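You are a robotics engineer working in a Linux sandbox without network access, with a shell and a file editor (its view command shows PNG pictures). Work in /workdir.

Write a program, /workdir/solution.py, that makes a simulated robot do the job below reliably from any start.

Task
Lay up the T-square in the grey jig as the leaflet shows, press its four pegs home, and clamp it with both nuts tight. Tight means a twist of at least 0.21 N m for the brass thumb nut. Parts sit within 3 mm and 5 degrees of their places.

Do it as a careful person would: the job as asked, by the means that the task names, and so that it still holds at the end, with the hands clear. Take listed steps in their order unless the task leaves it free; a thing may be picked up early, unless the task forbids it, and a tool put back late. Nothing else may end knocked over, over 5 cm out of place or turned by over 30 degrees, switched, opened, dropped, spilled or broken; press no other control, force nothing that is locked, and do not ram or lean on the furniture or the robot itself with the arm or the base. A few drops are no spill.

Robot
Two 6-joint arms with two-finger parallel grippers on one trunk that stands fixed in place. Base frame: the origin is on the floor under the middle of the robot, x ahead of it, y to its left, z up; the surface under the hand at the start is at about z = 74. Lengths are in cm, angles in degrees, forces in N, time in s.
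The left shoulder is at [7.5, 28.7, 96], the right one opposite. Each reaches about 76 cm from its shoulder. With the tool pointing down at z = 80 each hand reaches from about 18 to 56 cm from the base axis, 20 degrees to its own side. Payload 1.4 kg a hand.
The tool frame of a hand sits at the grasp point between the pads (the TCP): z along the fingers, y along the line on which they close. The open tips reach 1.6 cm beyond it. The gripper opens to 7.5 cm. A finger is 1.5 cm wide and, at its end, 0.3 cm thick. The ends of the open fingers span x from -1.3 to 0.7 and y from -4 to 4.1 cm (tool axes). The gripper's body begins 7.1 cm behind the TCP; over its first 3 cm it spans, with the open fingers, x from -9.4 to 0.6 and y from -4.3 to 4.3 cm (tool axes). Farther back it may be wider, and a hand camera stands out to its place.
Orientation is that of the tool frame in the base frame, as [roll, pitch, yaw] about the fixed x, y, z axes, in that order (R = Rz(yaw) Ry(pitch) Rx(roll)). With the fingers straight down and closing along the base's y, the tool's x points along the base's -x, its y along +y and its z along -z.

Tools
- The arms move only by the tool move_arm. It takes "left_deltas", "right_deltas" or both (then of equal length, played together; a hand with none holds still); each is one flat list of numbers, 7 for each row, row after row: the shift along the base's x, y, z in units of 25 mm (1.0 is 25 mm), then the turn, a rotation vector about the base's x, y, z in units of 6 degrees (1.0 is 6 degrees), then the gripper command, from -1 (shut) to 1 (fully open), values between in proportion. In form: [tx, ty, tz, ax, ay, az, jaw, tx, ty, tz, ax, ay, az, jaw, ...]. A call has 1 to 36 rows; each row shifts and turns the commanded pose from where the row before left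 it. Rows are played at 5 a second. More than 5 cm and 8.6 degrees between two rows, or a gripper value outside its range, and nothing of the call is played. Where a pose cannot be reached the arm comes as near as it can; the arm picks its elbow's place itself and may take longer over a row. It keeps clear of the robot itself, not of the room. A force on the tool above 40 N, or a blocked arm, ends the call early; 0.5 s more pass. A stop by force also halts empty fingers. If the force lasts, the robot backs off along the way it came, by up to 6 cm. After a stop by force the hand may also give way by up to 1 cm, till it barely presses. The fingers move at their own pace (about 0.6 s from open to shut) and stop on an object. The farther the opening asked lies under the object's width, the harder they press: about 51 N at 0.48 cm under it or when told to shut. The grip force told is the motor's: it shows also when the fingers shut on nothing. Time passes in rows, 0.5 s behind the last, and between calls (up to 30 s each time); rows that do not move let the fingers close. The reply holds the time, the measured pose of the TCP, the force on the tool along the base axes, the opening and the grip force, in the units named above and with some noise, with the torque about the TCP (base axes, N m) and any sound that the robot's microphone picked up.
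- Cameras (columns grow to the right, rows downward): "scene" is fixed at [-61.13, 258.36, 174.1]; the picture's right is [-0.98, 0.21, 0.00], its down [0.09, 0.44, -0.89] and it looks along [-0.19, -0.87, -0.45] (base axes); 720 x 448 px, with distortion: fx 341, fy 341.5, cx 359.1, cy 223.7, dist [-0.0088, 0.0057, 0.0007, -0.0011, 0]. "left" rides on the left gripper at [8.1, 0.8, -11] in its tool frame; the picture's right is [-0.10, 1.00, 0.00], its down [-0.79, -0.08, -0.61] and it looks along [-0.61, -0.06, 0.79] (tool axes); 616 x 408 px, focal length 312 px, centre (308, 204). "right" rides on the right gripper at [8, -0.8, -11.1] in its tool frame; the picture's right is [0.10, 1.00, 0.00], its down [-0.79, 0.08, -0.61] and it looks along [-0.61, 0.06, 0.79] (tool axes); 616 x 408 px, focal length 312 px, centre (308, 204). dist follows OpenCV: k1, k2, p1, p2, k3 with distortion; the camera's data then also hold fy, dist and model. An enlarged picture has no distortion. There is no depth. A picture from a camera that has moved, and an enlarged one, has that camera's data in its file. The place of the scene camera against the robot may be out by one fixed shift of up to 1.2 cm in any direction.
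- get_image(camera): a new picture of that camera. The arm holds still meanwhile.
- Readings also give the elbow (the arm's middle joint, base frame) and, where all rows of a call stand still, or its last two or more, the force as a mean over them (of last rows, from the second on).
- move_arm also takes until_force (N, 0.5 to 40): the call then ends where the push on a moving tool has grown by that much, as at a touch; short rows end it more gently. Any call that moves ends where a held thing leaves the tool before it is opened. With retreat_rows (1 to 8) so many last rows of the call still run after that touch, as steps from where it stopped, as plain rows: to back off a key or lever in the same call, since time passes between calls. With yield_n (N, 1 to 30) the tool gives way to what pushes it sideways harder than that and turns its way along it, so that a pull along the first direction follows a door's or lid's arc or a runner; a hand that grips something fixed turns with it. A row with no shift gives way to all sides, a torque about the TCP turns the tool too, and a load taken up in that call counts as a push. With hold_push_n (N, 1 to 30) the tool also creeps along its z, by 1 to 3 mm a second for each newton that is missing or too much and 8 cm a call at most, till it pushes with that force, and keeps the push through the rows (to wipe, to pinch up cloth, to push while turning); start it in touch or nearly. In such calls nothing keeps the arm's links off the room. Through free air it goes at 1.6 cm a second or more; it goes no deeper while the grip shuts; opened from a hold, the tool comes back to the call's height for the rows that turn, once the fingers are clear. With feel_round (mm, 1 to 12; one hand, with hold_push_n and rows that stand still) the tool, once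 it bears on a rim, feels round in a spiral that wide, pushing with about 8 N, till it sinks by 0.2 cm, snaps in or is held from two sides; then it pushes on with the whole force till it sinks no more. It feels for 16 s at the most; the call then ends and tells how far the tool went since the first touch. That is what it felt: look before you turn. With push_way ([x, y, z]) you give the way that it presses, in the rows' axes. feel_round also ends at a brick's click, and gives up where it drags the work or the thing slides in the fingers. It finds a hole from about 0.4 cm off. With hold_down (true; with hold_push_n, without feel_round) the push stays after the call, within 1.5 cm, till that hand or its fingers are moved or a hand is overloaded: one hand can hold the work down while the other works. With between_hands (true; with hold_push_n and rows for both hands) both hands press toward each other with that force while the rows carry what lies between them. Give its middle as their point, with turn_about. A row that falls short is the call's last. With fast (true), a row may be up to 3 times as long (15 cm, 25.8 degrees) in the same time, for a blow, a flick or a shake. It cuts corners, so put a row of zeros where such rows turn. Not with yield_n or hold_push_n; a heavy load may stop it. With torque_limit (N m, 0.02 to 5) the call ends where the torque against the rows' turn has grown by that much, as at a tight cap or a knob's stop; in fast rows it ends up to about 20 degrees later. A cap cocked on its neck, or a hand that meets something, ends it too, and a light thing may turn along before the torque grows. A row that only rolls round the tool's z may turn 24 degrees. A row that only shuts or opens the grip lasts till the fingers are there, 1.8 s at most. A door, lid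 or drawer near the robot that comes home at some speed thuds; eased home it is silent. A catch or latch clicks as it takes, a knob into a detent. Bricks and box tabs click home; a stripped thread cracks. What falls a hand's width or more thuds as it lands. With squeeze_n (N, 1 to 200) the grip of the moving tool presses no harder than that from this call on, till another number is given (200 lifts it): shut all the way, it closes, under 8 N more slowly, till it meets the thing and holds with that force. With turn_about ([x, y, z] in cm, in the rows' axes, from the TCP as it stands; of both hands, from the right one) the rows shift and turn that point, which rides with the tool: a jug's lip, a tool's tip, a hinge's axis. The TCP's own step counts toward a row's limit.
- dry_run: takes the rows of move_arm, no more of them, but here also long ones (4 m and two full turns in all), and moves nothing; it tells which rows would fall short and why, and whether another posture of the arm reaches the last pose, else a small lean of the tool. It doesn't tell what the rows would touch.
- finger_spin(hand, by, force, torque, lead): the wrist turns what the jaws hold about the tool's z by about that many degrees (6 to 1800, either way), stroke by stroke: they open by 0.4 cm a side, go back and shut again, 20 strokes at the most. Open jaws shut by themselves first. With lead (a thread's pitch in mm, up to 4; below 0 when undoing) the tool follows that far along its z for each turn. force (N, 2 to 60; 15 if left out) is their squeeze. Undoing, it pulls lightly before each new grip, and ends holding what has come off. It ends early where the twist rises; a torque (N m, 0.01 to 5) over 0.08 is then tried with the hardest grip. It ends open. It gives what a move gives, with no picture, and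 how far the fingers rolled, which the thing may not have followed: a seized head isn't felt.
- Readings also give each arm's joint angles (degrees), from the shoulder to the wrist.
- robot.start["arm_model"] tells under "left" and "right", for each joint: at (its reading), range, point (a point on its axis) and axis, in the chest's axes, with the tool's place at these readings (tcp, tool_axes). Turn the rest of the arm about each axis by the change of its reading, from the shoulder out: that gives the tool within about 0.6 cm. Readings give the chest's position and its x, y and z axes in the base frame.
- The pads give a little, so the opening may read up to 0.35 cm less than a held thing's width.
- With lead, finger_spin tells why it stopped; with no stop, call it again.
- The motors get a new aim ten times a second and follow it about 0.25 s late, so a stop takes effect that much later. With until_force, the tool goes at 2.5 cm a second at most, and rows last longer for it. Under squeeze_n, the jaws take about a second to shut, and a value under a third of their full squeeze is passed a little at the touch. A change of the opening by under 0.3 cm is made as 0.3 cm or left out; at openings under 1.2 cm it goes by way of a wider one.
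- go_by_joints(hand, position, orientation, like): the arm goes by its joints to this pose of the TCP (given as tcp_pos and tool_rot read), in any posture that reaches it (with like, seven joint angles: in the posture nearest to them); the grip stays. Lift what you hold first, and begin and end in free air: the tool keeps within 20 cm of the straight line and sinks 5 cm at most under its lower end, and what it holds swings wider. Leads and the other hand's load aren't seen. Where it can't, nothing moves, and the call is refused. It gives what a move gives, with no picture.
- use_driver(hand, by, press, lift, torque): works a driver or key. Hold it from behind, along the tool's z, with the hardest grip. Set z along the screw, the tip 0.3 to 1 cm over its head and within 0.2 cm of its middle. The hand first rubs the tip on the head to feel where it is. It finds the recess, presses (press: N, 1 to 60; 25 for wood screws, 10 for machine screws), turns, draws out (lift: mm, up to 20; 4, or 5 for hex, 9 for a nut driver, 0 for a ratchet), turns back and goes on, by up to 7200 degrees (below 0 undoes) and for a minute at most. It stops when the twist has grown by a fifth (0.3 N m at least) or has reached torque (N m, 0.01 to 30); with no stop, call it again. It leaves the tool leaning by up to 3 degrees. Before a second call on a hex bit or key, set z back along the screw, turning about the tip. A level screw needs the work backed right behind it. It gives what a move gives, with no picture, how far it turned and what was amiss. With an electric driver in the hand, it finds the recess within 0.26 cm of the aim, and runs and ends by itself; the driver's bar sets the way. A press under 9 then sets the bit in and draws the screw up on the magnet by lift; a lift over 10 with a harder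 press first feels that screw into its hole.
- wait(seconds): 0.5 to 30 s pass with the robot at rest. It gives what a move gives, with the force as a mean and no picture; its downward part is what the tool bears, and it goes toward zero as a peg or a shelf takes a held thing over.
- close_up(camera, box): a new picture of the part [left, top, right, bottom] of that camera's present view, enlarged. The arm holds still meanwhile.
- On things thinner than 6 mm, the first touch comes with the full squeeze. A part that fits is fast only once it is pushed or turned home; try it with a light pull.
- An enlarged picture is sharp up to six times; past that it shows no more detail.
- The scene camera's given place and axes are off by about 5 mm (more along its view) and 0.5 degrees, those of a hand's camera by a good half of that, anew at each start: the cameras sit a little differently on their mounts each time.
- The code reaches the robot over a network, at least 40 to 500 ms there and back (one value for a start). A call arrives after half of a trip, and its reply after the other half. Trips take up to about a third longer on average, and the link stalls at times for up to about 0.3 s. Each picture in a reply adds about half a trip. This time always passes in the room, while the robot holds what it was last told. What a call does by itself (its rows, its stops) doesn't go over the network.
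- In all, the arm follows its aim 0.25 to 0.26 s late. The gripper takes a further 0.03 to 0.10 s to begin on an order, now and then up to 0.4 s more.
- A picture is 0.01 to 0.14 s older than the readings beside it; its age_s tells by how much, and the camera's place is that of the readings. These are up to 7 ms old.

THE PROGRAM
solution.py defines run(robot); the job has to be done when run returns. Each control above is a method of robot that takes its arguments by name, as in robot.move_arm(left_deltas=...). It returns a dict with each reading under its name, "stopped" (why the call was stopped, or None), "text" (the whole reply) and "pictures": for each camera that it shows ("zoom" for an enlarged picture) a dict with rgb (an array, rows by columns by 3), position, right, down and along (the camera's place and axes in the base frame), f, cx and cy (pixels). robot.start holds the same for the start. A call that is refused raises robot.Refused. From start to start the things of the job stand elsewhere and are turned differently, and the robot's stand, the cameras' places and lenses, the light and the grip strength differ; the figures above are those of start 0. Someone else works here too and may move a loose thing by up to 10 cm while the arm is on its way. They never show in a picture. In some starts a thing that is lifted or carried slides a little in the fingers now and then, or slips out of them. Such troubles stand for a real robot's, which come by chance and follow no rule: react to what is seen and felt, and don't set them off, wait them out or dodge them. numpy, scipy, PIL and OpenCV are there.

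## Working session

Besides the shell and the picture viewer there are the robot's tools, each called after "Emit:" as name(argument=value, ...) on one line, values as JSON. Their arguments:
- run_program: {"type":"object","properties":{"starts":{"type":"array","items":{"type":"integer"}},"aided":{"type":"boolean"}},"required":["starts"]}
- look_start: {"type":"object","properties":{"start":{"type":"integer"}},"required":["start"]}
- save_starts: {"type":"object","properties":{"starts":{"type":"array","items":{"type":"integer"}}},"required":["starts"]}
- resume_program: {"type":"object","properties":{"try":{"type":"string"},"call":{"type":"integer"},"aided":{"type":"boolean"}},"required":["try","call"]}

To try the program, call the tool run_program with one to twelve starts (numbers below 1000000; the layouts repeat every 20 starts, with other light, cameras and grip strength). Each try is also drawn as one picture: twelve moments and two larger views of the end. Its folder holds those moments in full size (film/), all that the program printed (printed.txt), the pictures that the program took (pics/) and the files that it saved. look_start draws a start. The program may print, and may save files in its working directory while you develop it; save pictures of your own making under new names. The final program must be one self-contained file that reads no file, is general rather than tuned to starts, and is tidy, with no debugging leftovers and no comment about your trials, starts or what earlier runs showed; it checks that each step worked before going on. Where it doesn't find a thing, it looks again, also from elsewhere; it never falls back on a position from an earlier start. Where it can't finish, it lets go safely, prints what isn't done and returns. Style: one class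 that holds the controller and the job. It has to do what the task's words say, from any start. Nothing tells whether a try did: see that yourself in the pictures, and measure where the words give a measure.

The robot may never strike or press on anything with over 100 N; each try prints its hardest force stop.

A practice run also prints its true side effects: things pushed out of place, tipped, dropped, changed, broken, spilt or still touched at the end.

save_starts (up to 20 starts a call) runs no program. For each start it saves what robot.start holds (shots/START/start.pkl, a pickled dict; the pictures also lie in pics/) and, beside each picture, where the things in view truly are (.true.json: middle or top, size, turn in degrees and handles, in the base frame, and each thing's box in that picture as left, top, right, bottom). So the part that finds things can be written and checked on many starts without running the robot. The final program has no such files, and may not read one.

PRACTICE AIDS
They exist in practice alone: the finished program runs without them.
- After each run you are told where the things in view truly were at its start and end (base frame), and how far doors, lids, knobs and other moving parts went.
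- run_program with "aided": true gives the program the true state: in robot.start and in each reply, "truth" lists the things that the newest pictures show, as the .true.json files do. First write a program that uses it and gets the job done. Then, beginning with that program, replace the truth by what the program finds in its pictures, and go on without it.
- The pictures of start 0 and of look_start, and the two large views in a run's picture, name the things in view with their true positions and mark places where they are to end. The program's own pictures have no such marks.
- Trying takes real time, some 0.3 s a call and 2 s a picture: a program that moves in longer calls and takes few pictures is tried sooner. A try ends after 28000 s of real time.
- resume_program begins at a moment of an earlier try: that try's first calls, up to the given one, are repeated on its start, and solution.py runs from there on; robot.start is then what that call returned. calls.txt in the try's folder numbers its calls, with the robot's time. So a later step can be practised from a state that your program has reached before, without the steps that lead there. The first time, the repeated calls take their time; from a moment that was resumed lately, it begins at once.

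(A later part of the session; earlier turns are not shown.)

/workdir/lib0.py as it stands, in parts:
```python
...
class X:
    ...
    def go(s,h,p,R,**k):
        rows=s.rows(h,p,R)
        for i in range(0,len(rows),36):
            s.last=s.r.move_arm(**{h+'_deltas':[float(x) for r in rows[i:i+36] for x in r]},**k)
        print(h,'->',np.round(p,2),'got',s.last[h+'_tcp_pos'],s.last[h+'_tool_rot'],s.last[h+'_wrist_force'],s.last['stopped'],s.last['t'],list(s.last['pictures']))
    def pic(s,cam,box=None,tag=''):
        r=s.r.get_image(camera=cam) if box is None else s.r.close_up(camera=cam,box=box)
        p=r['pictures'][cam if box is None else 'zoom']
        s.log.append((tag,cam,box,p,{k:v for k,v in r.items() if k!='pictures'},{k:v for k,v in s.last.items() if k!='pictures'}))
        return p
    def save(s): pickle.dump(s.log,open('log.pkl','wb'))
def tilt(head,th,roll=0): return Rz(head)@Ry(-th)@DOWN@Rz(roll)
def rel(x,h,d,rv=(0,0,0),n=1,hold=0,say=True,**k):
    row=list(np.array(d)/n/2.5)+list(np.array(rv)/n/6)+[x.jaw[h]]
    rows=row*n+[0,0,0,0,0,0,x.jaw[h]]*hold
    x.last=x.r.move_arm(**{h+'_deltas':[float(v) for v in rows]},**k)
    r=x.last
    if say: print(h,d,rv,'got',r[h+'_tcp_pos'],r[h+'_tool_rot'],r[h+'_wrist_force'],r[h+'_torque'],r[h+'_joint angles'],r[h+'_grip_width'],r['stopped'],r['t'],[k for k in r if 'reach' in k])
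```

```bash
cd /workdir; head -78 runs/004_start7/printed.txt | cut -c6-170; python3 -c "
import cv2,numpy as np,pickle
L=pickle.load(open('runs/004_start7/log.pkl','rb'))
def lab(l):
    im=cv2.rotate(l[3]['rgb'][:,:,::-1].copy(),cv2.ROTATE_180); cv2.putText(im,l[0],(5,25),0,1,(0,255,0),2); return im
a=[lab(l) for l in L if l[2] is None]
a+= [a[0]*0]*5
cv2.imwrite('v/a.png',np.vstack([np.hstack(a[i*3:i*3+3]) for i in range(4)]))
cv2.imwrite('v/b.png',np.vstack([np.hstack(a[i*3:i*3+3]) for i in range(4,7)]))
"
```

```text
-> [45 12 92] got [43.71, 12.29, 92.03] [179.8, 12.9, 161.4] [-2.5, 1.0, -0.4] None 2.5 []
(0, 0, 0) (0, 0, 0) got [44.19, 12.18, 92.16] [179.7, 13.9, 160.4] [-3.9, 0.1, 0.3] [0.02, 0.01, 0.01] [25.1, 30.8, 0.0, 77.8, 57.5, 91.6, 5.3] 7.51 None 3.4 []
(0, 0, 0) (0, 0, 0) got [44.2, 12.18, 92.17] [179.7, 14.0, 160.4] [-2.1, 1.6, -0.4] [0.01, 0.01, 0.04] [25.1, 30.8, 0.0, 77.8, 57.5, 91.6, 5.3] 7.51 None 4.3 []
(0, 0, 0) (0, 0, 0) got [44.21, 12.18, 92.17] [179.7, 14.0, 160.4] [-2.8, 0.2, -0.9] [0.01, -0.02, 0.02] [25.1, 30.8, 0.0, 77.8, 57.5, 91.6, 5.3] 7.51 None 5.2 []
(0.2, 0, 0) (0, 0, 0) got [44.37, 12.11, 92.24] [179.7, 14.2, 160.3] [-3.1, 0.8, -1.1] [0.01, 0.0, 0.0] [25.1, 31.0, 0.0, 77.4, 57.6, 91.6, 5.2] 7.51 None 6.2 []
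(0.2, 0, 0) (0, 0, 0) got [44.65, 12.03, 92.27] [179.7, 14.4, 160.2] [-2.0, 0.3, -0.8] [0.02, 0.03, 0.03] [25.0, 31.4, 0.0, 76.7, 57.6, 91.6, 5.1] 7.51 None 7.1 []
(0.2, 0, 0) (0, 0, 0) got [44.84, 12.09, 92.18] [179.7, 14.4, 160.3] [-2.4, 1.2, -0.4] [0.0, 0.0, 0.04] [24.9, 31.8, 0.0, 76.2, 57.6, 91.5, 5.0] 7.51 None 8.0 []
(0.2, 0, 0) (0, 0, 0) got [45.11, 11.96, 92.27] [179.8, 14.8, 160.3] [-3.2, 2.0, -1.4] [0.01, -0.01, 0.04] [24.8, 32.2, 0.0, 75.4, 57.7, 91.5, 4.9] 7.51 None 8.9 []
(0.2, 0, 0) (0, 0, 0) got [45.42, 11.93, 92.27] [179.8, 15.0, 160.3] [-2.9, 0.5, -0.3] [-0.01, -0.03, 0.05] [24.7, 32.7, 0.0, 74.7, 57.7, 91.5, 4.9] 7.51 None 9.8 []
(0.2, 0, 0) (0, 0, 0) got [45.71, 11.84, 92.27] [179.8, 15.1, 160.3] [-3.1, 1.6, -0.5] [0.04, -0.01, 0.0] [24.7, 33.2, 0.0, 73.9, 57.8, 91.5, 4.8] 7.51 None 10.8 []
(0.2, 0, 0) (0, 0, 0) got [46.0, 11.82, 92.31] [179.8, 15.4, 160.3] [-3.0, 0.9, -0.9] [0.01, -0.02, -0.01] [24.5, 33.7, 0.0, 73.1, 57.9, 91.5, 4.7] 7.51 None 11.7 []
(0.2, 0, 0) (0, 0, 0) got [46.31, 11.78, 92.34] [179.9, 15.7, 160.3] [-2.4, 1.9, -1.4] [0.01, -0.02, 0.02] [24.4, 34.1, 0.0, 72.3, 57.9, 91.4, 4.6] 7.51 None 12.6 []
(-0.2, 0, 0) (0, 0, 0) got [46.32, 11.8, 92.33] [179.9, 15.7, 160.3] [-2.3, 0.1, -0.3] [0.01, 0.02, 0.03] [24.4, 34.1, 0.0, 72.4, 57.9, 91.4, 4.5] 7.51 None 13.6 []
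(-0.2, 0, 0) (0, 0, 0) got [46.3, 11.82, 92.33] [179.9, 15.7, 160.3] [-0.2, -0.7, 0.3] [0.03, -0.05, 0.0] [24.4, 34.0, 0.0, 72.5, 57.8, 91.4, 4.5] 7.51 None 14.5 []
(-0.2, 0, 0) (0, 0, 0) got [46.25, 11.82, 92.24] [179.9, 15.6, 160.3] [1.4, -0.4, 0.3] [0.0, 0.02, 0.02] [24.4, 34.0, 0.0, 72.8, 57.7, 91.4, 4.5] 7.51 None 15.4 []
(-0.2, 0, 0) (0, 0, 0) got [46.12, 11.85, 92.13] [179.8, 15.3, 160.3] [1.4, -0.6, 0.8] [0.02, 0.0, 0.05] [24.4, 33.9, 0.0, 73.1, 57.7, 91.4, 4.5] 7.51 None 16.3 []
(-0.2, 0, 0) (0, 0, 0) got [45.69, 12.02, 91.66] [179.8, 14.4, 160.2] [0.7, -0.5, 0.7] [0.0, 0.0, 0.01] [24.5, 33.9, 0.0, 74.2, 57.6, 91.4, 4.5] 7.51 None 17.2 []
(-0.2, 0, 0) (0, 0, 0) got [45.41, 12.09, 91.43] [179.7, 13.8, 160.1] [2.4, -0.7, 0.8] [0.03, 0.02, -0.04] [24.6, 33.8, 0.0, 74.8, 57.6, 91.4, 4.5] 7.51 None 18.2 []
(-0.2, 0, 0) (0, 0, 0) got [45.16, 12.17, 91.23] [179.7, 13.4, 160.1] [2.0, -1.3, 1.2] [0.01, 0.04, 0.02] [24.6, 33.7, 0.0, 75.4, 57.6, 91.4, 4.5] 7.51 None 19.1 []
(-0.2, 0, 0) (0, 0, 0) got [44.97, 12.22, 91.21] [179.7, 13.3, 160.1] [2.2, -1.3, 0.5] [0.01, 0.04, -0.04] [24.6, 33.3, 0.0, 76.0, 57.4, 91.4, 4.5] 7.51 None 20.0 []
(0, 0.2, 0) (0, 0, 0) got [44.92, 12.28, 91.28] [179.7, 13.4, 160.1] [2.5, -1.1, -0.2] [0.02, 0.02, 0.0] [24.6, 33.0, 0.0, 76.3, 57.3, 91.4, 4.5] 7.51 None 20.9 []
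(0, 0.2, 0) (0, 0, 0) got [44.89, 12.4, 91.28] [179.7, 13.4, 160.2] [3.6, -1.0, -0.1] [0.0, 0.07, -0.01] [24.4, 32.8, 0.0, 76.6, 57.2, 91.4, 4.5] 7.51 None 21.9 []
(0, 0.2, 0) (0, 0, 0) got [44.79, 12.53, 91.24] [179.7, 13.3, 160.3] [2.1, -1.8, 0.6] [0.05, -0.02, -0.01] [24.3, 32.6, 0.0, 77.1, 57.0, 91.4, 4.5] 7.51 None 22.8 []
(0, 0.2, 0) (0, 0, 0) got [44.78, 12.56, 91.22] [179.7, 13.4, 160.3] [2.0, -1.6, -0.1] [0.01, 0.06, 0.03] [24.3, 32.5, 0.0, 77.3, 56.9, 91.4, 4.5] 7.51 None 23.7 []
(0, 0.2, 0) (0, 0, 0) got [44.84, 12.78, 91.33] [179.7, 13.5, 160.3] [2.0, -1.4, 0.6] [0.02, 0.03, 0.0] [24.0, 32.2, 0.0, 77.5, 56.8, 91.3, 4.2] 7.51 None 24.6 []
(0, 0.2, 0) (0, 0, 0) got [44.71, 13.01, 91.2] [179.7, 13.3, 160.3] [3.0, -1.6, 0.5] [0.0, 0.03, 0.02] [23.8, 31.9, 0.0, 78.3, 56.6, 91.3, 4.0] 7.51 None 25.6 []
(0, 0.2, 0) (0, 0, 0) got [44.78, 13.1, 91.31] [179.7, 13.5, 160.3] [2.5, -1.6, 0.6] [0.04, 0.04, 0.03] [23.6, 31.7, 0.0, 78.3, 56.5, 91.2, 3.8] 7.51 None 26.5 []
(0, 0.2, 0) (0, 0, 0) got [44.74, 13.43, 91.24] [179.7, 13.4, 160.3] [1.7, -0.7, -0.3] [0.02, 0.02, 0.04] [23.2, 31.6, 0.0, 78.7, 56.4, 91.1, 3.4] 7.51 None 27.4 []
(0, -0.2, 0) (0, 0, 0) got [44.75, 13.44, 91.25] [179.7, 13.4, 160.2] [2.3, -1.1, 0.0] [0.02, 0.0, -0.02] [23.2, 31.5, 0.0, 78.7, 56.4, 91.1, 3.4] 7.51 None 28.3 []
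(0, -0.2, 0) (0, 0, 0) got [44.74, 13.41, 91.25] [179.7, 13.4, 160.2] [1.4, -1.1, 0.3] [0.03, 0.01, -0.04] [23.3, 31.5, 0.0, 78.7, 56.4, 91.1, 3.4] 7.51 None 29.3 []
(0, -0.2, 0) (0, 0, 0) got [44.71, 13.29, 91.28] [179.7, 13.4, 160.1] [1.2, 0.2, -1.0] [-0.01, 0.0, -0.04] [23.5, 31.5, 0.0, 78.7, 56.4, 91.1, 3.4] 7.51 None 30.2 []
(0, -0.2, 0) (0, 0, 0) got [44.7, 13.24, 91.28] [179.7, 13.4, 160.0] [0.8, 0.0, -1.7] [0.04, 0.03, -0.01] [23.5, 31.5, 0.0, 78.7, 56.4, 91.1, 3.4] 7.51 None 31.1 []
(0, -0.2, 0) (0, 0, 0) got [44.68, 13.23, 91.25] [179.7, 13.4, 160.0] [1.2, -0.1, -0.5] [0.03, 0.01, -0.02] [23.6, 31.5, 0.0, 78.7, 56.4, 91.1, 3.4] 7.51 None 32.0 [
(0, -0.2, 0) (0, 0, 0) got [44.6, 13.01, 91.27] [179.7, 13.4, 159.9] [-1.0, 0.9, -1.4] [0.02, -0.02, 0.0] [23.8, 31.6, 0.0, 78.6, 56.5, 91.2, 3.6] 7.51 None 33.0 []
(0, -0.2, 0) (0, 0, 0) got [44.49, 12.78, 91.29] [179.8, 13.4, 159.9] [-1.4, 0.5, -0.9] [0.03, -0.01, -0.03] [24.1, 31.5, 0.0, 78.6, 56.5, 91.2, 3.9] 7.51 None 33.9 
(0, -0.2, 0) (0, 0, 0) got [44.6, 12.58, 91.46] [179.9, 13.8, 160.0] [-1.4, 1.2, -0.5] [0.0, -0.01, 0.02] [24.3, 31.6, 0.0, 78.2, 56.5, 91.2, 4.2] 7.51 None 34.8 []
(0, 0, 0.2) (0, 0, 0) got [44.79, 12.43, 91.68] [179.9, 14.3, 160.0] [-1.8, 1.1, -1.0] [0.02, -0.02, 0.0] [24.4, 31.6, 0.0, 77.7, 56.5, 91.2, 4.3] 7.51 None 35.7 []
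(0, 0, 0.2) (0, 0, 0) got [44.94, 12.34, 91.86] [-180.0, 14.6, 160.0] [-0.9, 1.2, -2.0] [-0.01, -0.02, -0.04] [24.4, 31.6, 0.0, 77.3, 56.5, 91.2, 4.3] 7.51 None 36.6
(0, 0, 0.2) (0, 0, 0) got [44.9, 12.33, 91.98] [180.0, 14.6, 160.1] [-0.6, 0.7, -0.8] [-0.03, -0.01, -0.03] [24.4, 31.6, 0.0, 77.1, 56.8, 91.2, 4.3] 7.51 None 37.6 [
(0, 0, 0.2) (0, 0, 0) got [44.98, 12.31, 92.24] [-180.0, 14.7, 160.0] [-1.3, 1.4, -1.6] [0.01, -0.03, 0.0] [24.4, 31.6, 0.0, 76.4, 57.3, 91.2, 4.3] 7.51 None 38.5 []
(0, 0, 0.2) (0, 0, 0) got [44.86, 12.35, 92.28] [179.9, 14.4, 160.0] [-1.7, 1.4, -2.2] [0.0, -0.07, -0.01] [24.4, 31.6, 0.0, 76.3, 57.8, 91.2, 4.3] 7.51 None 39.5 []
(0, 0, 0.2) (0, 0, 0) got [45.01, 12.28, 92.64] [-180.0, 14.7, 160.0] [-2.0, 0.7, -1.2] [0.01, -0.02, -0.01] [24.4, 31.6, 0.0, 75.5, 58.3, 91.2, 4.3] 7.51 None 40.4 
(0, 0, 0.2) (0, 0, 0) got [44.91, 12.34, 92.69] [179.9, 14.5, 160.0] [-1.3, 0.6, -0.2] [-0.01, -0.04, -0.01] [24.4, 31.6, 0.0, 75.4, 58.6, 91.2, 4.3] 7.51 None 41.4 
(0, 0, 0.2) (0, 0, 0) got [44.91, 12.33, 92.82] [179.9, 14.4, 160.0] [-1.2, 0.8, -1.8] [-0.02, -0.03, 0.0] [24.4, 31.6, 0.0, 75.1, 59.0, 91.2, 4.3] 7.51 None 42.3 []
(0, 0, -0.2) (0, 0, 0) got [44.88, 12.33, 92.83] [179.9, 14.3, 160.0] [-0.9, 0.6, -0.8] [0.01, 0.0, -0.01] [24.4, 31.6, 0.0, 75.1, 59.1, 91.2, 4.3] 7.51 None 43.2 []
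(0, 0, -0.2) (0, 0, 0) got [44.88, 12.33, 92.83] [179.9, 14.3, 160.0] [0.2, 0.5, -0.9] [-0.02, -0.02, 0.04] [24.5, 31.6, 0.0, 75.1, 59.0, 91.2, 4.3] 7.51 None 44.1 [
(0, 0, -0.2) (0, 0, 0) got [44.88, 12.32, 92.83] [179.9, 14.3, 160.0] [0.6, -0.7, -0.9] [0.01, -0.01, -0.04] [24.5, 31.6, 0.0, 75.1, 59.0, 91.2, 4.3] 7.51 None 45.1 
(0, 0, -0.2) (0, 0, 0) got [44.88, 12.32, 92.83] [179.9, 14.4, 160.0] [0.2, -0.7, 0.9] [0.02, 0.04, -0.06] [24.5, 31.6, 0.0, 75.1, 59.0, 91.2, 4.3] 7.51 None 46.0 []
(0, 0, -0.2) (0, 0, 0) got [44.95, 12.28, 92.83] [-180.0, 14.6, 160.0] [1.7, -0.4, -0.1] [0.0, 0.01, -0.01] [24.5, 31.6, 0.0, 75.1, 58.8, 91.2, 4.3] 7.51 None 46.9 [
(0, 0, -0.2) (0, 0, 0) got [45.0, 12.23, 92.78] [180.0, 14.8, 160.0] [1.4, -1.2, 0.7] [0.03, 0.05, 0.0] [24.5, 31.6, 0.0, 75.3, 58.4, 91.2, 4.3] 7.51 None 47.8 []
(0, 0, -0.2) (0, 0, 0) got [45.01, 12.23, 92.56] [180.0, 14.8, 160.0] [0.9, 0.0, 2.2] [0.0, 0.03, -0.03] [24.5, 31.5, 0.0, 75.8, 57.9, 91.2, 4.3] 7.51 None 48.8 []
(0, 0, -0.2) (0, 0, 0) got [45.08, 12.19, 92.5] [180.0, 15.0, 160.0] [1.5, -0.5, 0.1] [0.02, 0.04, 0.0] [24.5, 31.6, 0.0, 75.9, 57.6, 91.2, 4.3] 7.51 None 49.8 []
(0, 0, 0) (0, 0, 0.7) got [45.02, 12.22, 92.35] [-180.0, 14.9, 160.2] [1.6, -0.1, 0.9] [-0.02, 0.01, -0.04] [24.5, 31.5, 0.0, 76.3, 57.4, 91.2, 4.5] 7.51 None 50.7 [
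(0, 0, 0) (0, 0, 0.7) got [45.01, 12.17, 92.35] [-179.8, 14.9, 160.9] [1.1, 0.4, 1.5] [0.04, 0.01, -0.03] [24.5, 31.5, 0.0, 76.3, 57.3, 91.2, 5.2] 7.51 None 51.6 []
(0, 0, 0) (0, 0, 0.7) got [44.99, 12.1, 92.35] [-179.7, 14.9, 161.5] [1.4, 0.3, 0.4] [-0.02, 0.03, -0.04] [24.5, 31.6, 0.0, 76.3, 57.3, 91.2, 5.9] 7.51 None 52.5 []
(0, 0, 0) (0, 0, 0.7) got [44.99, 12.09, 92.34] [-179.7, 14.9, 162.2] [0.4, 0.2, 0.4] [-0.02, 0.02, -0.02] [24.5, 31.6, 0.0, 76.3, 57.3, 91.4, 6.5] 7.51 None 53.5 []
(0, 0, 0) (0, 0, 0.7) got [45.0, 12.11, 92.34] [-179.8, 14.9, 162.9] [0.0, 1.2, 0.4] [0.02, 0.01, -0.01] [24.5, 31.6, 0.0, 76.3, 57.3, 91.7, 7.2] 7.51 None 54.4 []
(0, 0, 0) (0, 0, 0.7) got [45.0, 12.09, 92.33] [-179.6, 14.9, 163.6] [-0.4, -0.3, 0.3] [0.0, 0.0, -0.02] [24.5, 31.6, 0.0, 76.3, 57.3, 91.7, 7.9] 7.51 None 55.3 []
(0, 0, 0) (0, 0, -0.7) got [44.99, 12.07, 92.33] [-179.6, 14.9, 163.7] [-0.1, 0.2, 0.5] [0.0, 0.02, 0.0] [24.6, 31.6, 0.0, 76.3, 57.3, 91.8, 8.0] 7.51 None 56.2 []
(0, 0, 0) (0, 0, -0.7) got [44.98, 12.07, 92.32] [-179.7, 14.9, 163.6] [0.3, 0.3, 0.1] [-0.02, 0.0, 0.0] [24.6, 31.6, 0.0, 76.3, 57.3, 91.8, 7.9] 7.51 None 57.2 []
(0, 0, 0) (0, 0, -0.7) got [44.98, 12.09, 92.32] [-179.8, 14.9, 163.1] [0.5, -0.1, 0.2] [-0.02, 0.04, 0.01] [24.6, 31.6, 0.0, 76.3, 57.3, 91.7, 7.4] 7.51 None 58.1 [
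(0, 0, 0) (0, 0, -0.7) got [45.0, 12.15, 92.32] [-179.9, 14.9, 162.3] [-0.1, -1.4, 0.5] [0.02, 0.01, 0.03] [24.5, 31.6, 0.0, 76.3, 57.3, 91.6, 6.6] 7.51 None 59.0 []
(0, 0, 0) (0, 0, -0.7) got [45.0, 12.16, 92.32] [-180.0, 14.8, 161.7] [0.8, -0.2, 0.6] [-0.02, 0.02, 0.02] [24.6, 31.6, 0.0, 76.3, 57.3, 91.6, 6.0] 7.51 None 59.9 []
(0, 0, 0) (0, 0, -0.7) got [45.03, 12.23, 92.32] [179.8, 14.8, 160.8] [1.1, 0.5, -0.5] [-0.02, 0.01, 0.02] [24.6, 31.6, 0.0, 76.3, 57.3, 91.6, 5.2] 7.51 None 60.9 []
(0, 0, 0) (0, 0.7, 0) got [45.01, 12.19, 92.31] [179.9, 14.8, 160.6] [1.2, 0.4, -0.1] [0.03, -0.01, 0.02] [24.6, 31.6, 0.0, 76.3, 57.4, 91.4, 5.0] 7.51 None 61.8 []
(0, 0, 0) (0, 0.7, 0) got [45.0, 12.16, 92.3] [180.0, 14.7, 160.6] [-1.8, 0.4, -0.6] [-0.01, -0.01, -0.01] [24.6, 31.7, 0.0, 76.2, 57.5, 91.3, 5.0] 7.51 None 62.7 []
(0, 0, 0) (0, 0.7, 0) got [44.99, 12.13, 92.34] [-179.8, 14.2, 160.7] [-2.5, 2.3, -0.2] [0.02, -0.04, 0.05] [24.5, 32.3, 0.0, 75.1, 58.5, 91.1, 5.0] 7.51 None 63.6 [
(0, 0, 0) (0, 0.7, 0) got [45.04, 12.09, 92.23] [-179.6, 13.5, 160.7] [-2.7, 1.1, -1.9] [-0.01, -0.05, 0.02] [24.5, 33.1, 0.0, 74.0, 59.4, 90.8, 5.0] 7.51 None 64.5 
(0, 0, 0) (0, 0.7, 0) got [45.02, 12.06, 92.25] [-179.5, 12.8, 160.7] [-2.9, 0.9, -0.5] [-0.02, -0.02, 0.03] [24.4, 33.8, 0.0, 72.8, 60.6, 90.6, 5.0] 7.51 None 65.5 
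(0, 0, 0) (0, 0.7, 0) got [44.93, 11.96, 92.29] [-178.8, 12.0, 160.8] [-2.8, 1.5, -0.5] [0.01, -0.07, 0.03] [24.3, 34.6, 0.0, 71.6, 61.8, 89.9, 5.0] 7.51 None 66.5 [
(0, 0, 0) (0, -0.7, 0) got [44.88, 11.95, 92.31] [-178.9, 11.8, 160.7] [-0.8, 0.3, 1.3] [-0.02, 0.03, 0.0] [24.4, 34.6, 0.0, 71.4, 62.1, 89.9, 5.0] 7.51 None 67.4 []
(0, 0, 0) (0, -0.7, 0) got [44.91, 11.9, 92.29] [-178.9, 12.0, 160.7] [1.5, -0.4, 0.1] [0.02, 0.02, 0.06] [24.4, 34.5, 0.0, 71.6, 61.8, 90.0, 5.0] 7.51 None 68.3 []
(0, 0, 0) (0, -0.7, 0) got [44.78, 11.96, 91.74] [-178.9, 11.8, 160.6] [2.5, -1.4, 0.8] [-0.02, 0.0, 0.02] [24.4, 34.5, 0.0, 73.0, 60.7, 90.0, 4.9] 7.51 None 69.2 []
(0, 0, 0) (0, -0.7, 0) got [44.71, 11.94, 91.37] [-179.0, 11.8, 160.6] [2.5, -1.5, -0.4] [0.01, 0.04, 0.03] [24.5, 34.4, 0.0, 73.9, 59.8, 90.0, 4.9] 7.51 None 70.2 [
(0, 0, 0) (0, -0.7, 0) got [44.64, 12.01, 91.17] [-179.2, 12.4, 160.5] [3.1, -1.5, 0.8] [-0.01, 0.02, 0.0] [24.6, 33.7, 0.0, 75.5, 58.4, 90.3, 4.9] 7.51 None 71.1 []
(0, 0, 0) (0, -0.7, 0) got [44.77, 12.01, 91.19] [-179.4, 12.9, 160.5] [2.8, -1.3, 0.1] [-0.03, 0.02, 0.01] [24.6, 33.4, 0.0, 75.9, 57.8, 90.5, 4.9] 7.51 None 72.0 [
-> [46  8 90] got [47.24, 7.51, 91.34] [179.9, 11.2, 155.6] [-2.4, 1.1, -0.7] None 73.1 []
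-> [52  6 88] got [51.25, 5.85, 88.95] [-179.9, 18.4, 154.6] [0.1, 0.2, 0.7] None 76.4 []
```

View /workdir/v/a.png

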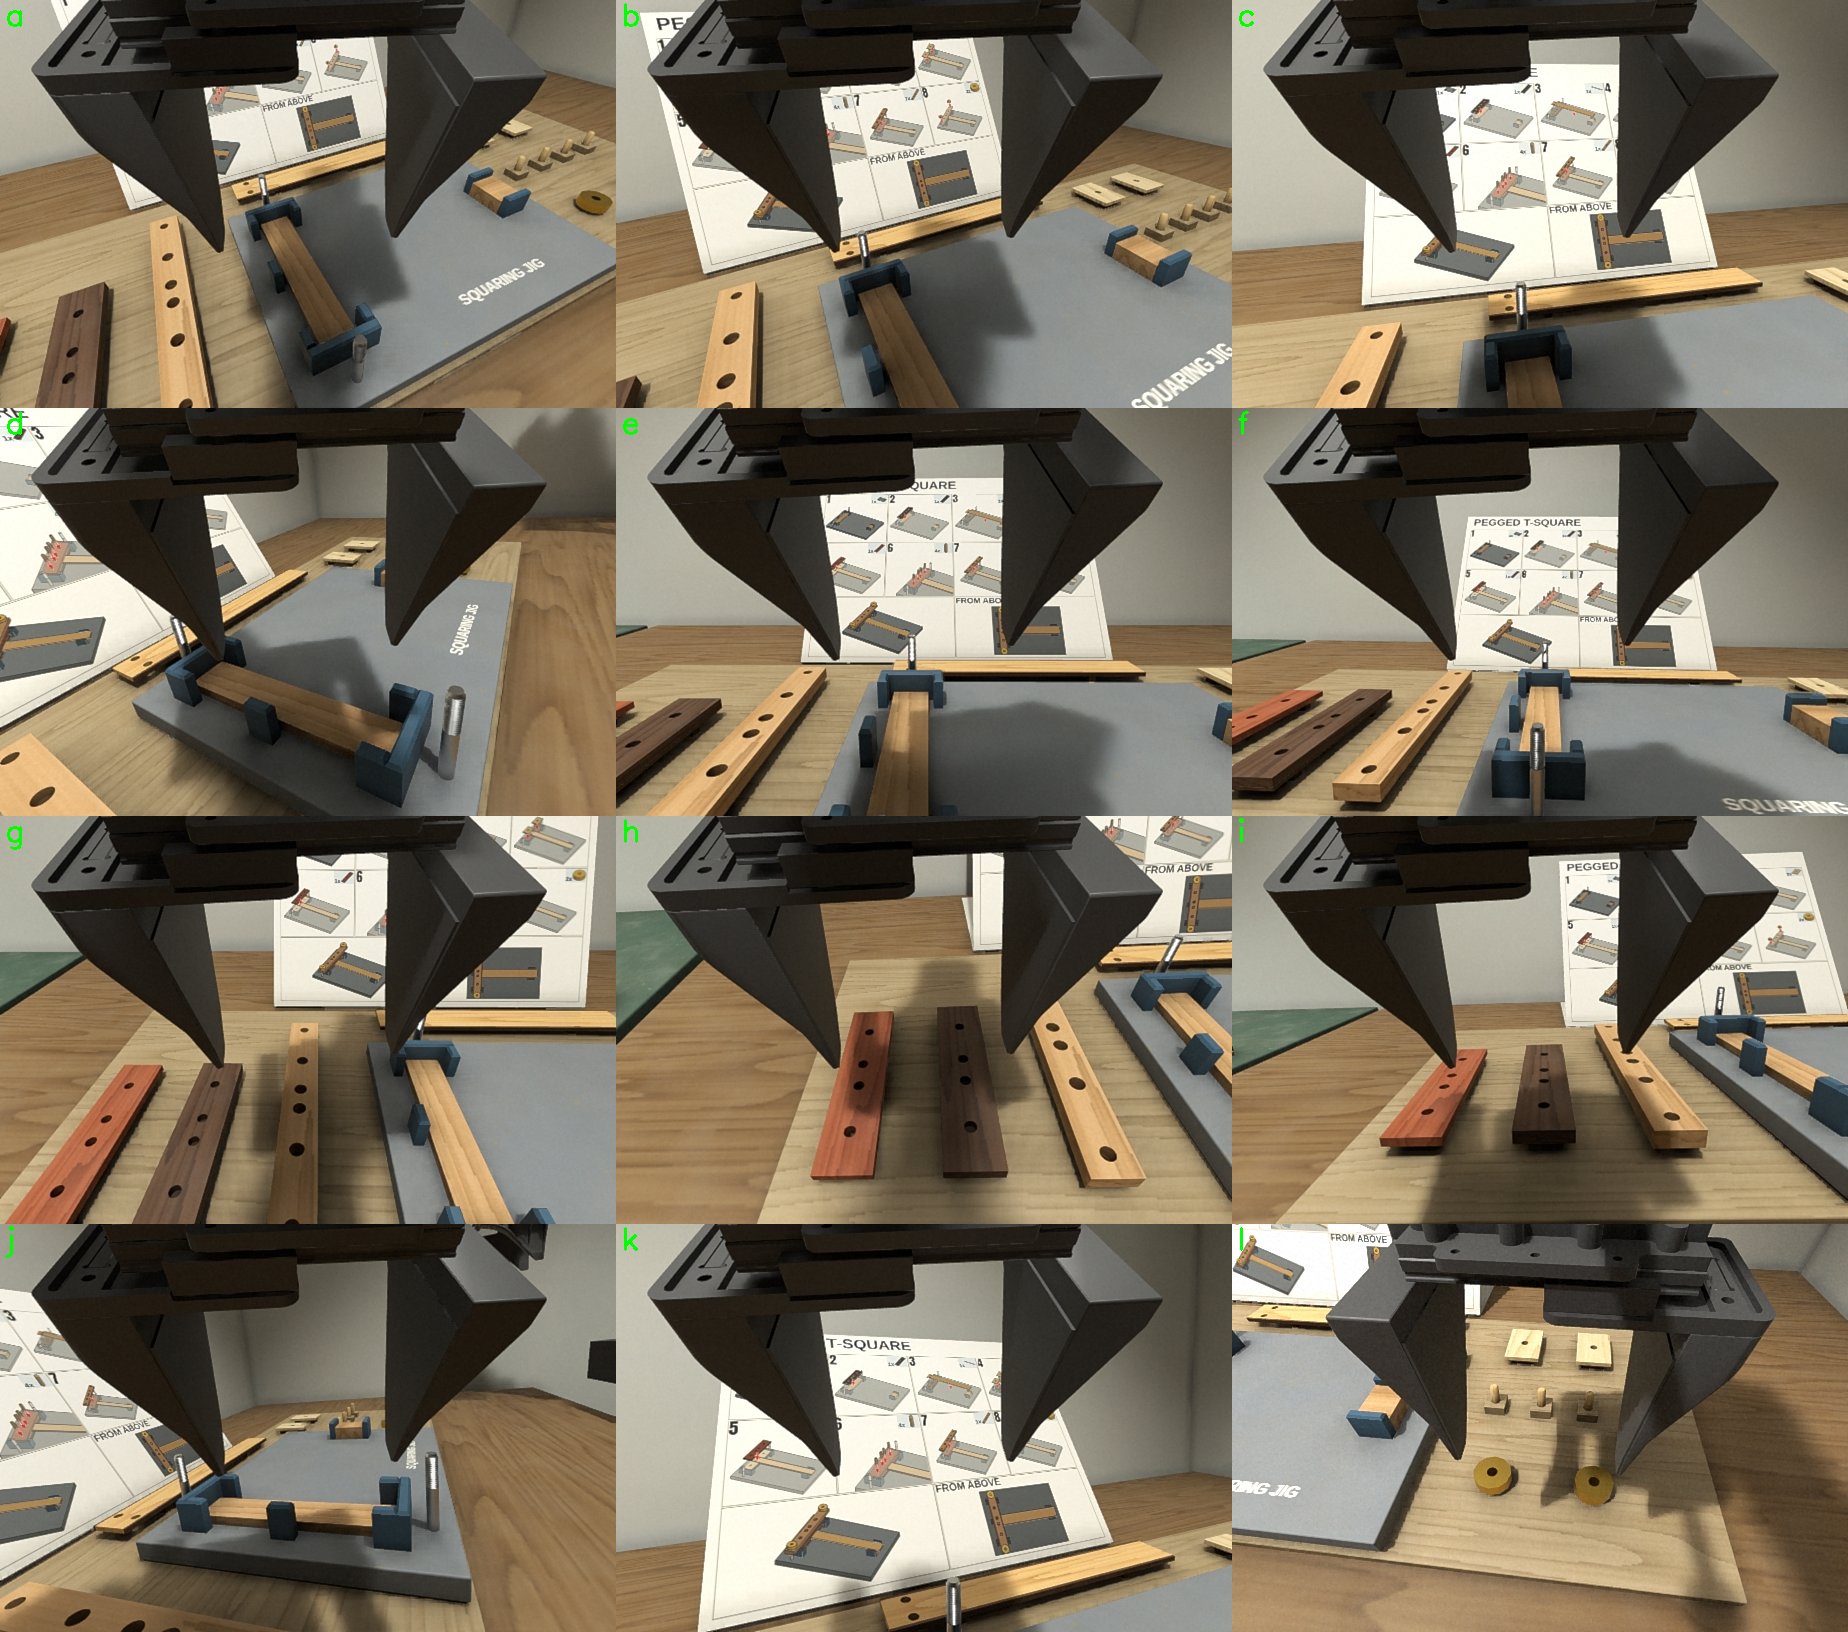

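View /workdir/v/b.png

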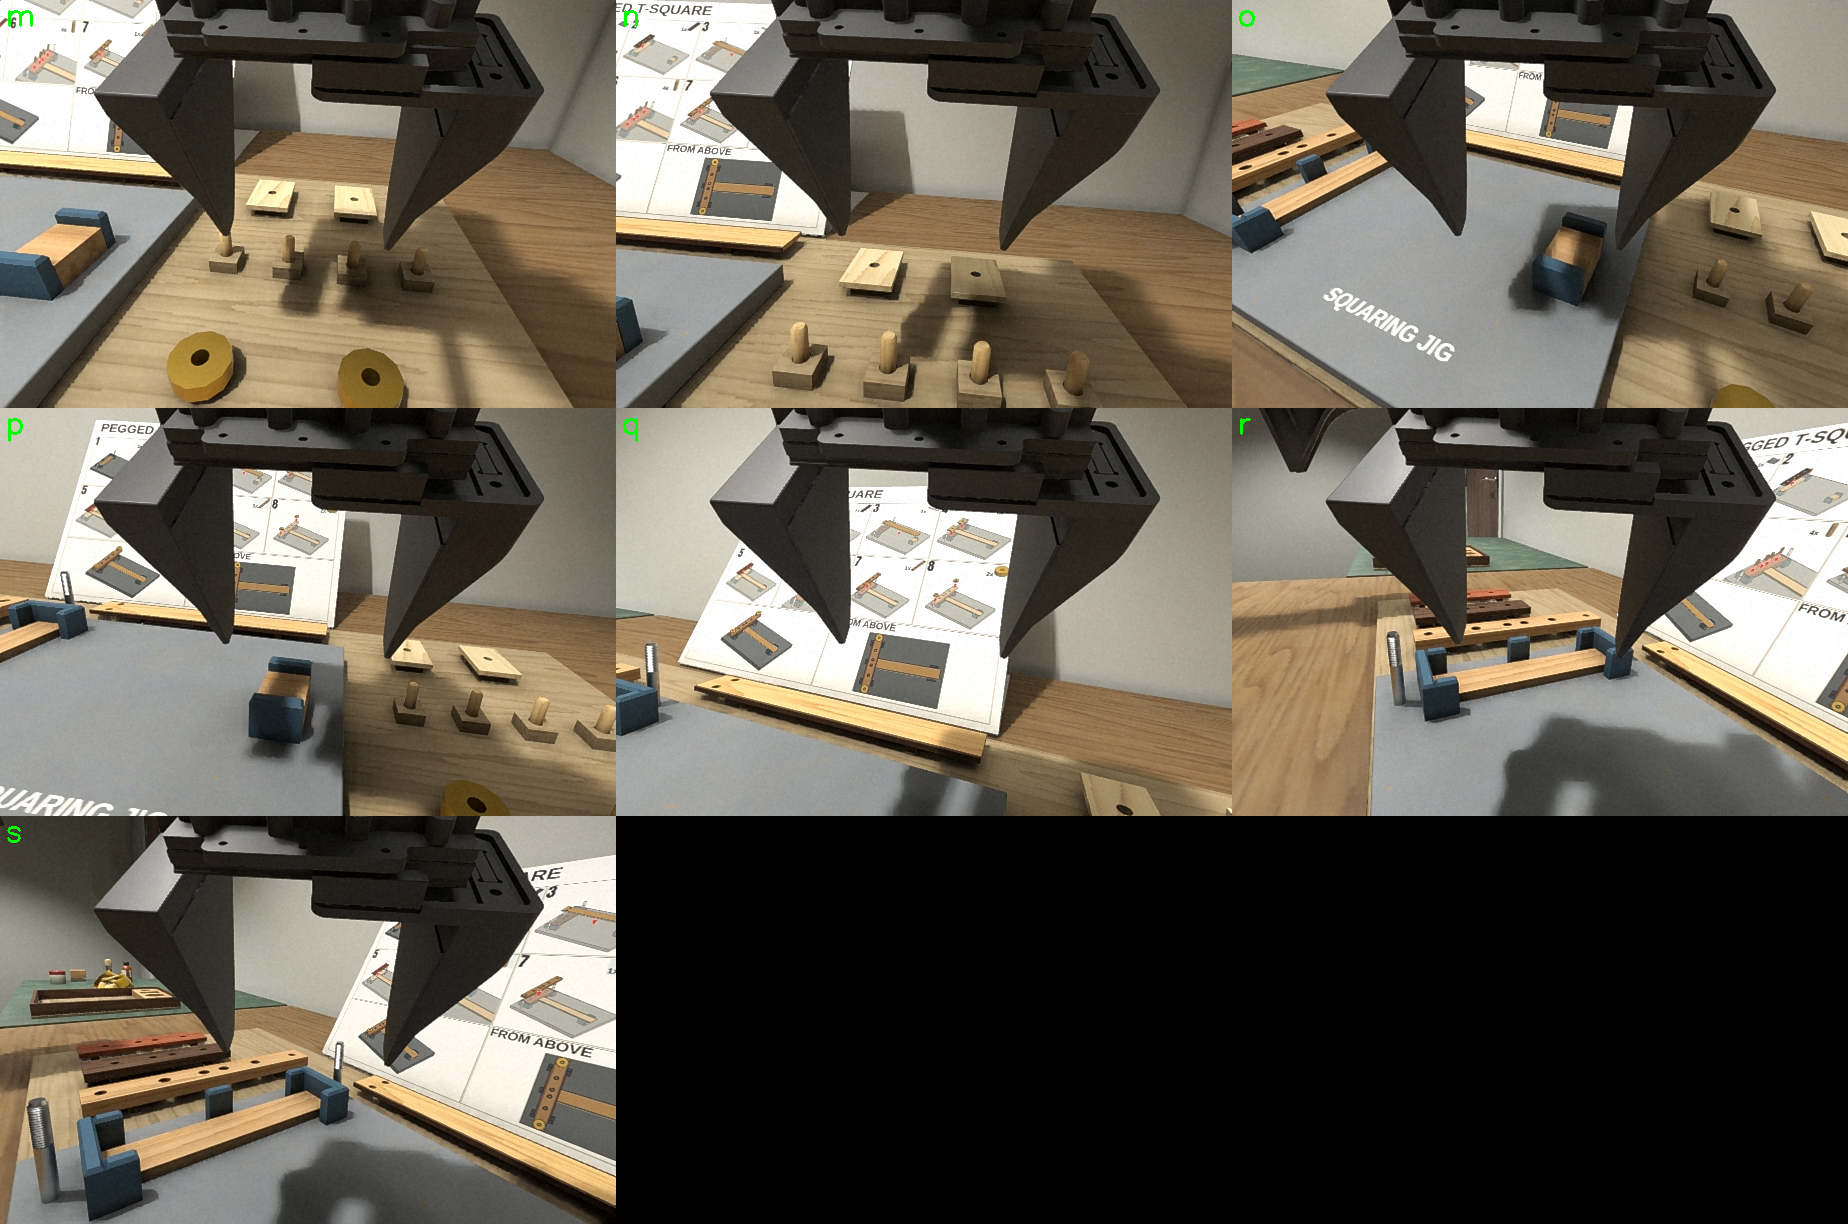

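```bash
cd /workdir
cat lib0.py > solution.py; cat >> solution.py <<'EOF'
def run(robot):
    x=X(robot)
    x.go('right',[50,-19.5,88],tilt(0,22))
    x.go('right',[54.3,-19.5,84],tilt(0,22))
    x.pic('right')
    rel(x,'right',(0,0,-4.5),n=6,hold=2,until_force=10)
    x.pic('right')
    x.jaw['right']=-1
    rel(x,'right',(0,0,0),hold=4)
    x.pic('right')
    for i in range(8):
        rel(x,'right',(-0.7,0,0),n=2,hold=2)
        if x.last['stopped']: break
    x.pic('right')
    x.pic('scene')
    x.jaw['right']=1
    rel(x,'right',(0,0,0),hold=4)
    rel(x,'right',(0,0,8),n=4)
    x.pic('scene')
    x.save()
EOF
```

```text
(no output)
```

Emit:
run_program(starts=[7], aided=true)

```text
start 7: the program ran to its end; ended at 28 s after 20 calls; force stops 0; side effects: none; picture: runs/005_start7/film.png
truly, at the start (base frame, cm): dark head cheek middle [54.5, 24.0, 76.3], turned -90.0 degrees; long stem middle [70.9, -6.5, 76.0], turned -90.0 degrees; red head cheek middle [54.5, 32.0, 76.1], turned -90.0 degrees; clamping bar middle [57.5, 16.2, 76.4], turned -90.0 degrees; filler block middle [67.5, -29.0, 76.0], turned -90.0 degrees; filler block middle [67.5, -37.0, 76.0], turned -90.0 degrees; brass thumb nut middle [49.5, -29.0, 75.6], turned -90.0 degrees; brass thumb nut middle [49.5, -37.0, 75.6], turned -90.0 degrees; birch peg middle [58.0, -27.5, 76.3], turned -90.0 degrees; birch peg middle [58.0, -32.0, 76.3], turned -90.0 degrees; birch peg middle [58.0, -36.5, 76.3], turned -90.0 degrees; birch peg middle [58.0, -41.0, 76.3], turned -90.0 degrees; squaring jig middle [54.3, -6.5, 78.4], turned -90.0 degrees; square board middle [58.5, -5.0, 74.9], turned -90.0 degrees
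truly, at the end (base frame, cm): dark head cheek middle [54.5, 24.0, 76.3], turned -90.0 degrees; long stem middle [70.9, -6.5, 76.0], turned -90.0 degrees; red head cheek middle [54.5, 32.0, 76.1], turned -90.0 degrees; clamping bar middle [57.5, 16.2, 76.4], turned -90.0 degrees; filler block middle [67.5, -29.0, 76.0], turned -90.0 degrees; filler block middle [67.5, -37.0, 76.0], turned -90.0 degrees; brass thumb nut middle [49.5, -29.0, 75.6], turned -90.0 degrees; brass thumb nut middle [49.5, -37.0, 75.6], turned -90.0 degrees; birch peg middle [58.0, -27.5, 76.3], turned -90.0 degrees; birch peg middle [58.0, -32.0, 76.3], turned -90.0 degrees; birch peg middle [58.0, -36.5, 76.3], turned -90.0 degrees; birch peg middle [58.0, -41.0, 76.3], turned -90.0 degrees; squaring jig middle [54.3, -6.5, 78.4], turned -90.0 degrees; square board middle [58.5, -5.0, 74.9], turned -90.0 degrees; square leaflet middle [85.9, -0.2, 87.3], turned -90.0 degrees
right -> [ 50.  -19.5  88. ] got [49.0, -19.72, 88.11] [179.5, 20.6, -179.2] [-2.4, -1.0, 0.1] None 4.1 []
right -> [ 54.3 -19.5  84. ] got [54.25, -19.0, 84.06] [180.0, 22.2, 179.9] [-3.1, -0.8, 0.5] None 5.4 []
right (0, 0, -4.5) (0, 0, 0) got [55.73, -18.74, 80.78] [179.6, 24.5, 179.6] [0.8, 0.0, 0.2] [0.02, 0.02, -0.03] [13.4, 48.1, 0.0, 76.9, 31.1, 95.3, 12.6] 7.51 None 8.7 []
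right (0, 0, 0) (0, 0, 0) got [55.75, -18.79, 80.83] [179.6, 24.6, 179.5] [-0.7, 0.4, 2.9] [0.01, 0.01, 0.0] [13.3, 47.9, 0.0, 77.1, 30.9, 95.3, 12.6] 0.0 None 11.1 []
right (-0.7, 0, 0) (0, 0, 0) got [55.71, -18.76, 80.83] [179.3, 25.6, 179.4] [1.3, 0.4, 5.9] [0.02, -0.01, 0.02] [13.4, 47.0, 0.0, 79.1, 28.8, 95.3, 12.6] 0.0 None 13.0 []
right (-0.7, 0, 0) (0, 0, 0) got [55.51, -18.77, 80.8] [179.1, 26.6, 179.3] [1.3, 0.8, 4.6] [-0.01, 0.02, 0.0] [13.5, 45.9, 0.0, 81.6, 26.5, 95.4, 12.7] 0.0 None 14.5 []
right (-0.7, 0, 0) (0, 0, 0) got [54.81, -18.78, 80.38] [179.1, 26.5, 179.5] [3.1, 0.3, 3.9] [0.0, 0.05, 0.03] [13.6, 44.8, 0.0, 84.4, 24.8, 95.4, 12.7] 0.0 None 16.0 []
right (-0.7, 0, 0) (0, 0, 0) got [54.52, -18.83, 80.38] [178.9, 27.4, 179.2] [3.1, 0.3, 3.1] [0.01, -0.04, 0.02] [13.7, 43.6, 0.0, 86.9, 22.6, 95.5, 12.9] 0.0 None 17.6 []
right (-0.7, 0, 0) (0, 0, 0) got [53.96, -18.94, 80.38] [179.0, 27.5, 179.0] [3.8, 0.9, 2.2] [0.04, -0.01, 0.05] [13.8, 42.4, 0.0, 89.1, 21.6, 95.8, 13.1] 0.0 None 19.1 []
right (-0.7, 0, 0) (0, 0, 0) got [53.31, -19.03, 80.37] [179.1, 27.6, 179.0] [4.8, 0.8, 2.6] [0.05, 0.02, 0.03] [13.9, 41.1, 0.0, 91.5, 20.4, 96.0, 13.3] 0.0 None 20.6 []
right (-0.7, 0, 0) (0, 0, 0) got [52.74, -19.07, 80.38] [179.3, 27.8, 178.9] [3.2, 0.4, 2.8] [0.02, -0.01, 0.02] [14.1, 39.9, 0.0, 93.6, 19.3, 96.3, 13.5] 0.0 None 22.1 []
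right (-0.7, 0, 0) (0, 0, 0) got [52.51, -19.08, 80.4] [179.1, 28.8, 178.6] [3.3, 0.7, 1.1] [0.0, -0.01, 0.06] [14.2, 38.9, 0.0, 95.7, 17.3, 96.5, 13.8] 0.0 None 23.7 []
right (0, 0, 0) (0, 0, 0) got [50.37, -19.57, 79.53] [-179.3, 24.3, 179.1] [1.0, 0.5, 0.3] [-0.04, -0.01, -0.03] [14.4, 38.8, 0.0, 96.9, 21.0, 96.9, 14.0] 7.51 None 26.5 []
right (0, 0, 8) (0, 0, 0) got [49.79, -19.75, 86.16] [-179.0, 23.1, 179.2] [-1.0, -0.1, -0.5] [-0.01, 0.0, -0.02] [14.3, 32.2, 0.0, 90.8, 34.8, 96.9, 14.0] 7.51 None 28.0 []
```

```bash
cd /workdir; cat > show.py <<'EOF'
import cv2,numpy as np,pickle,sys,glob,os
def sheet(ims,cols,out,scale=1):
    h,w=ims[0].shape[:2]; h=int(h*scale);w=int(w*scale)
    ims=[cv2.resize(i,(w,h),interpolation=cv2.INTER_AREA) for i in ims]
    while len(ims)%cols: ims.append(ims[0]*0)
    cv2.imwrite(out,np.vstack([np.hstack(ims[i:i+cols]) for i in range(0,len(ims),cols)]))
if __name__=='__main__':
    d=glob.glob(f'runs/{int(sys.argv[1]):03d}_*')[0]
    fs=sorted(glob.glob(d+'/pics/*.png'),key=lambda f:int(os.path.basename(f).split('_')[0]))[3:]
    fs=eval('fs['+sys.argv[2]+']')
    ims=[]
    for f in fs:
        im=cv2.imread(f)
        if im.shape[1]==616: im=cv2.rotate(im,cv2.ROTATE_180)
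        cv2.putText(im,os.path.basename(f)[:-4],(5,25),0,.8,(0,255,0),2); ims.append(im)
    sheet(ims,int(sys.argv[3]),'v/a.png',float(sys.argv[4]))
EOF
python3 show.py 5 :4 2 0.8
```

```text
(no output)
```

View /workdir/v/a.png

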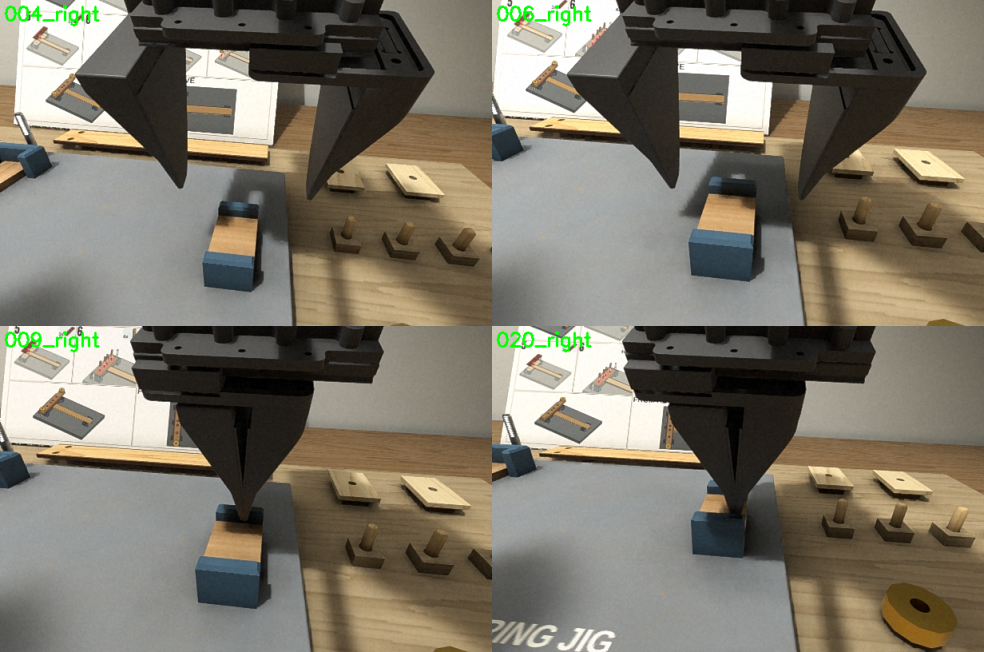

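```bash
cd /workdir; cat lib0.py > solution.py; cat >> solution.py <<'EOF'
def run(robot):
    x=X(robot)
    x.go('right',[50,-19.0,88],tilt(0,22))
    x.go('right',[53.3,-19.0,84],tilt(0,22))
    rel(x,'right',(0,0,-7.0),n=9,hold=2,until_force=10)
    x.pic('right')
    x.jaw['right']=-1
    rel(x,'right',(0,0,0),hold=4)
    x.pic('right')
    for i in range(12):
        rel(x,'right',(-0.8,0,0.2),n=2,hold=2)
        if x.last['stopped']: break
    x.pic('right')
    x.pic('scene')
    rel(x,'right',(0.8*i,0,-0.2*i),n=8,hold=2)
    x.jaw['right']=1
    rel(x,'right',(0,0,0),hold=4)
    rel(x,'right',(0,0,8),n=4)
    x.pic('scene')
    x.save()
EOF
```

```text
(no output)
```

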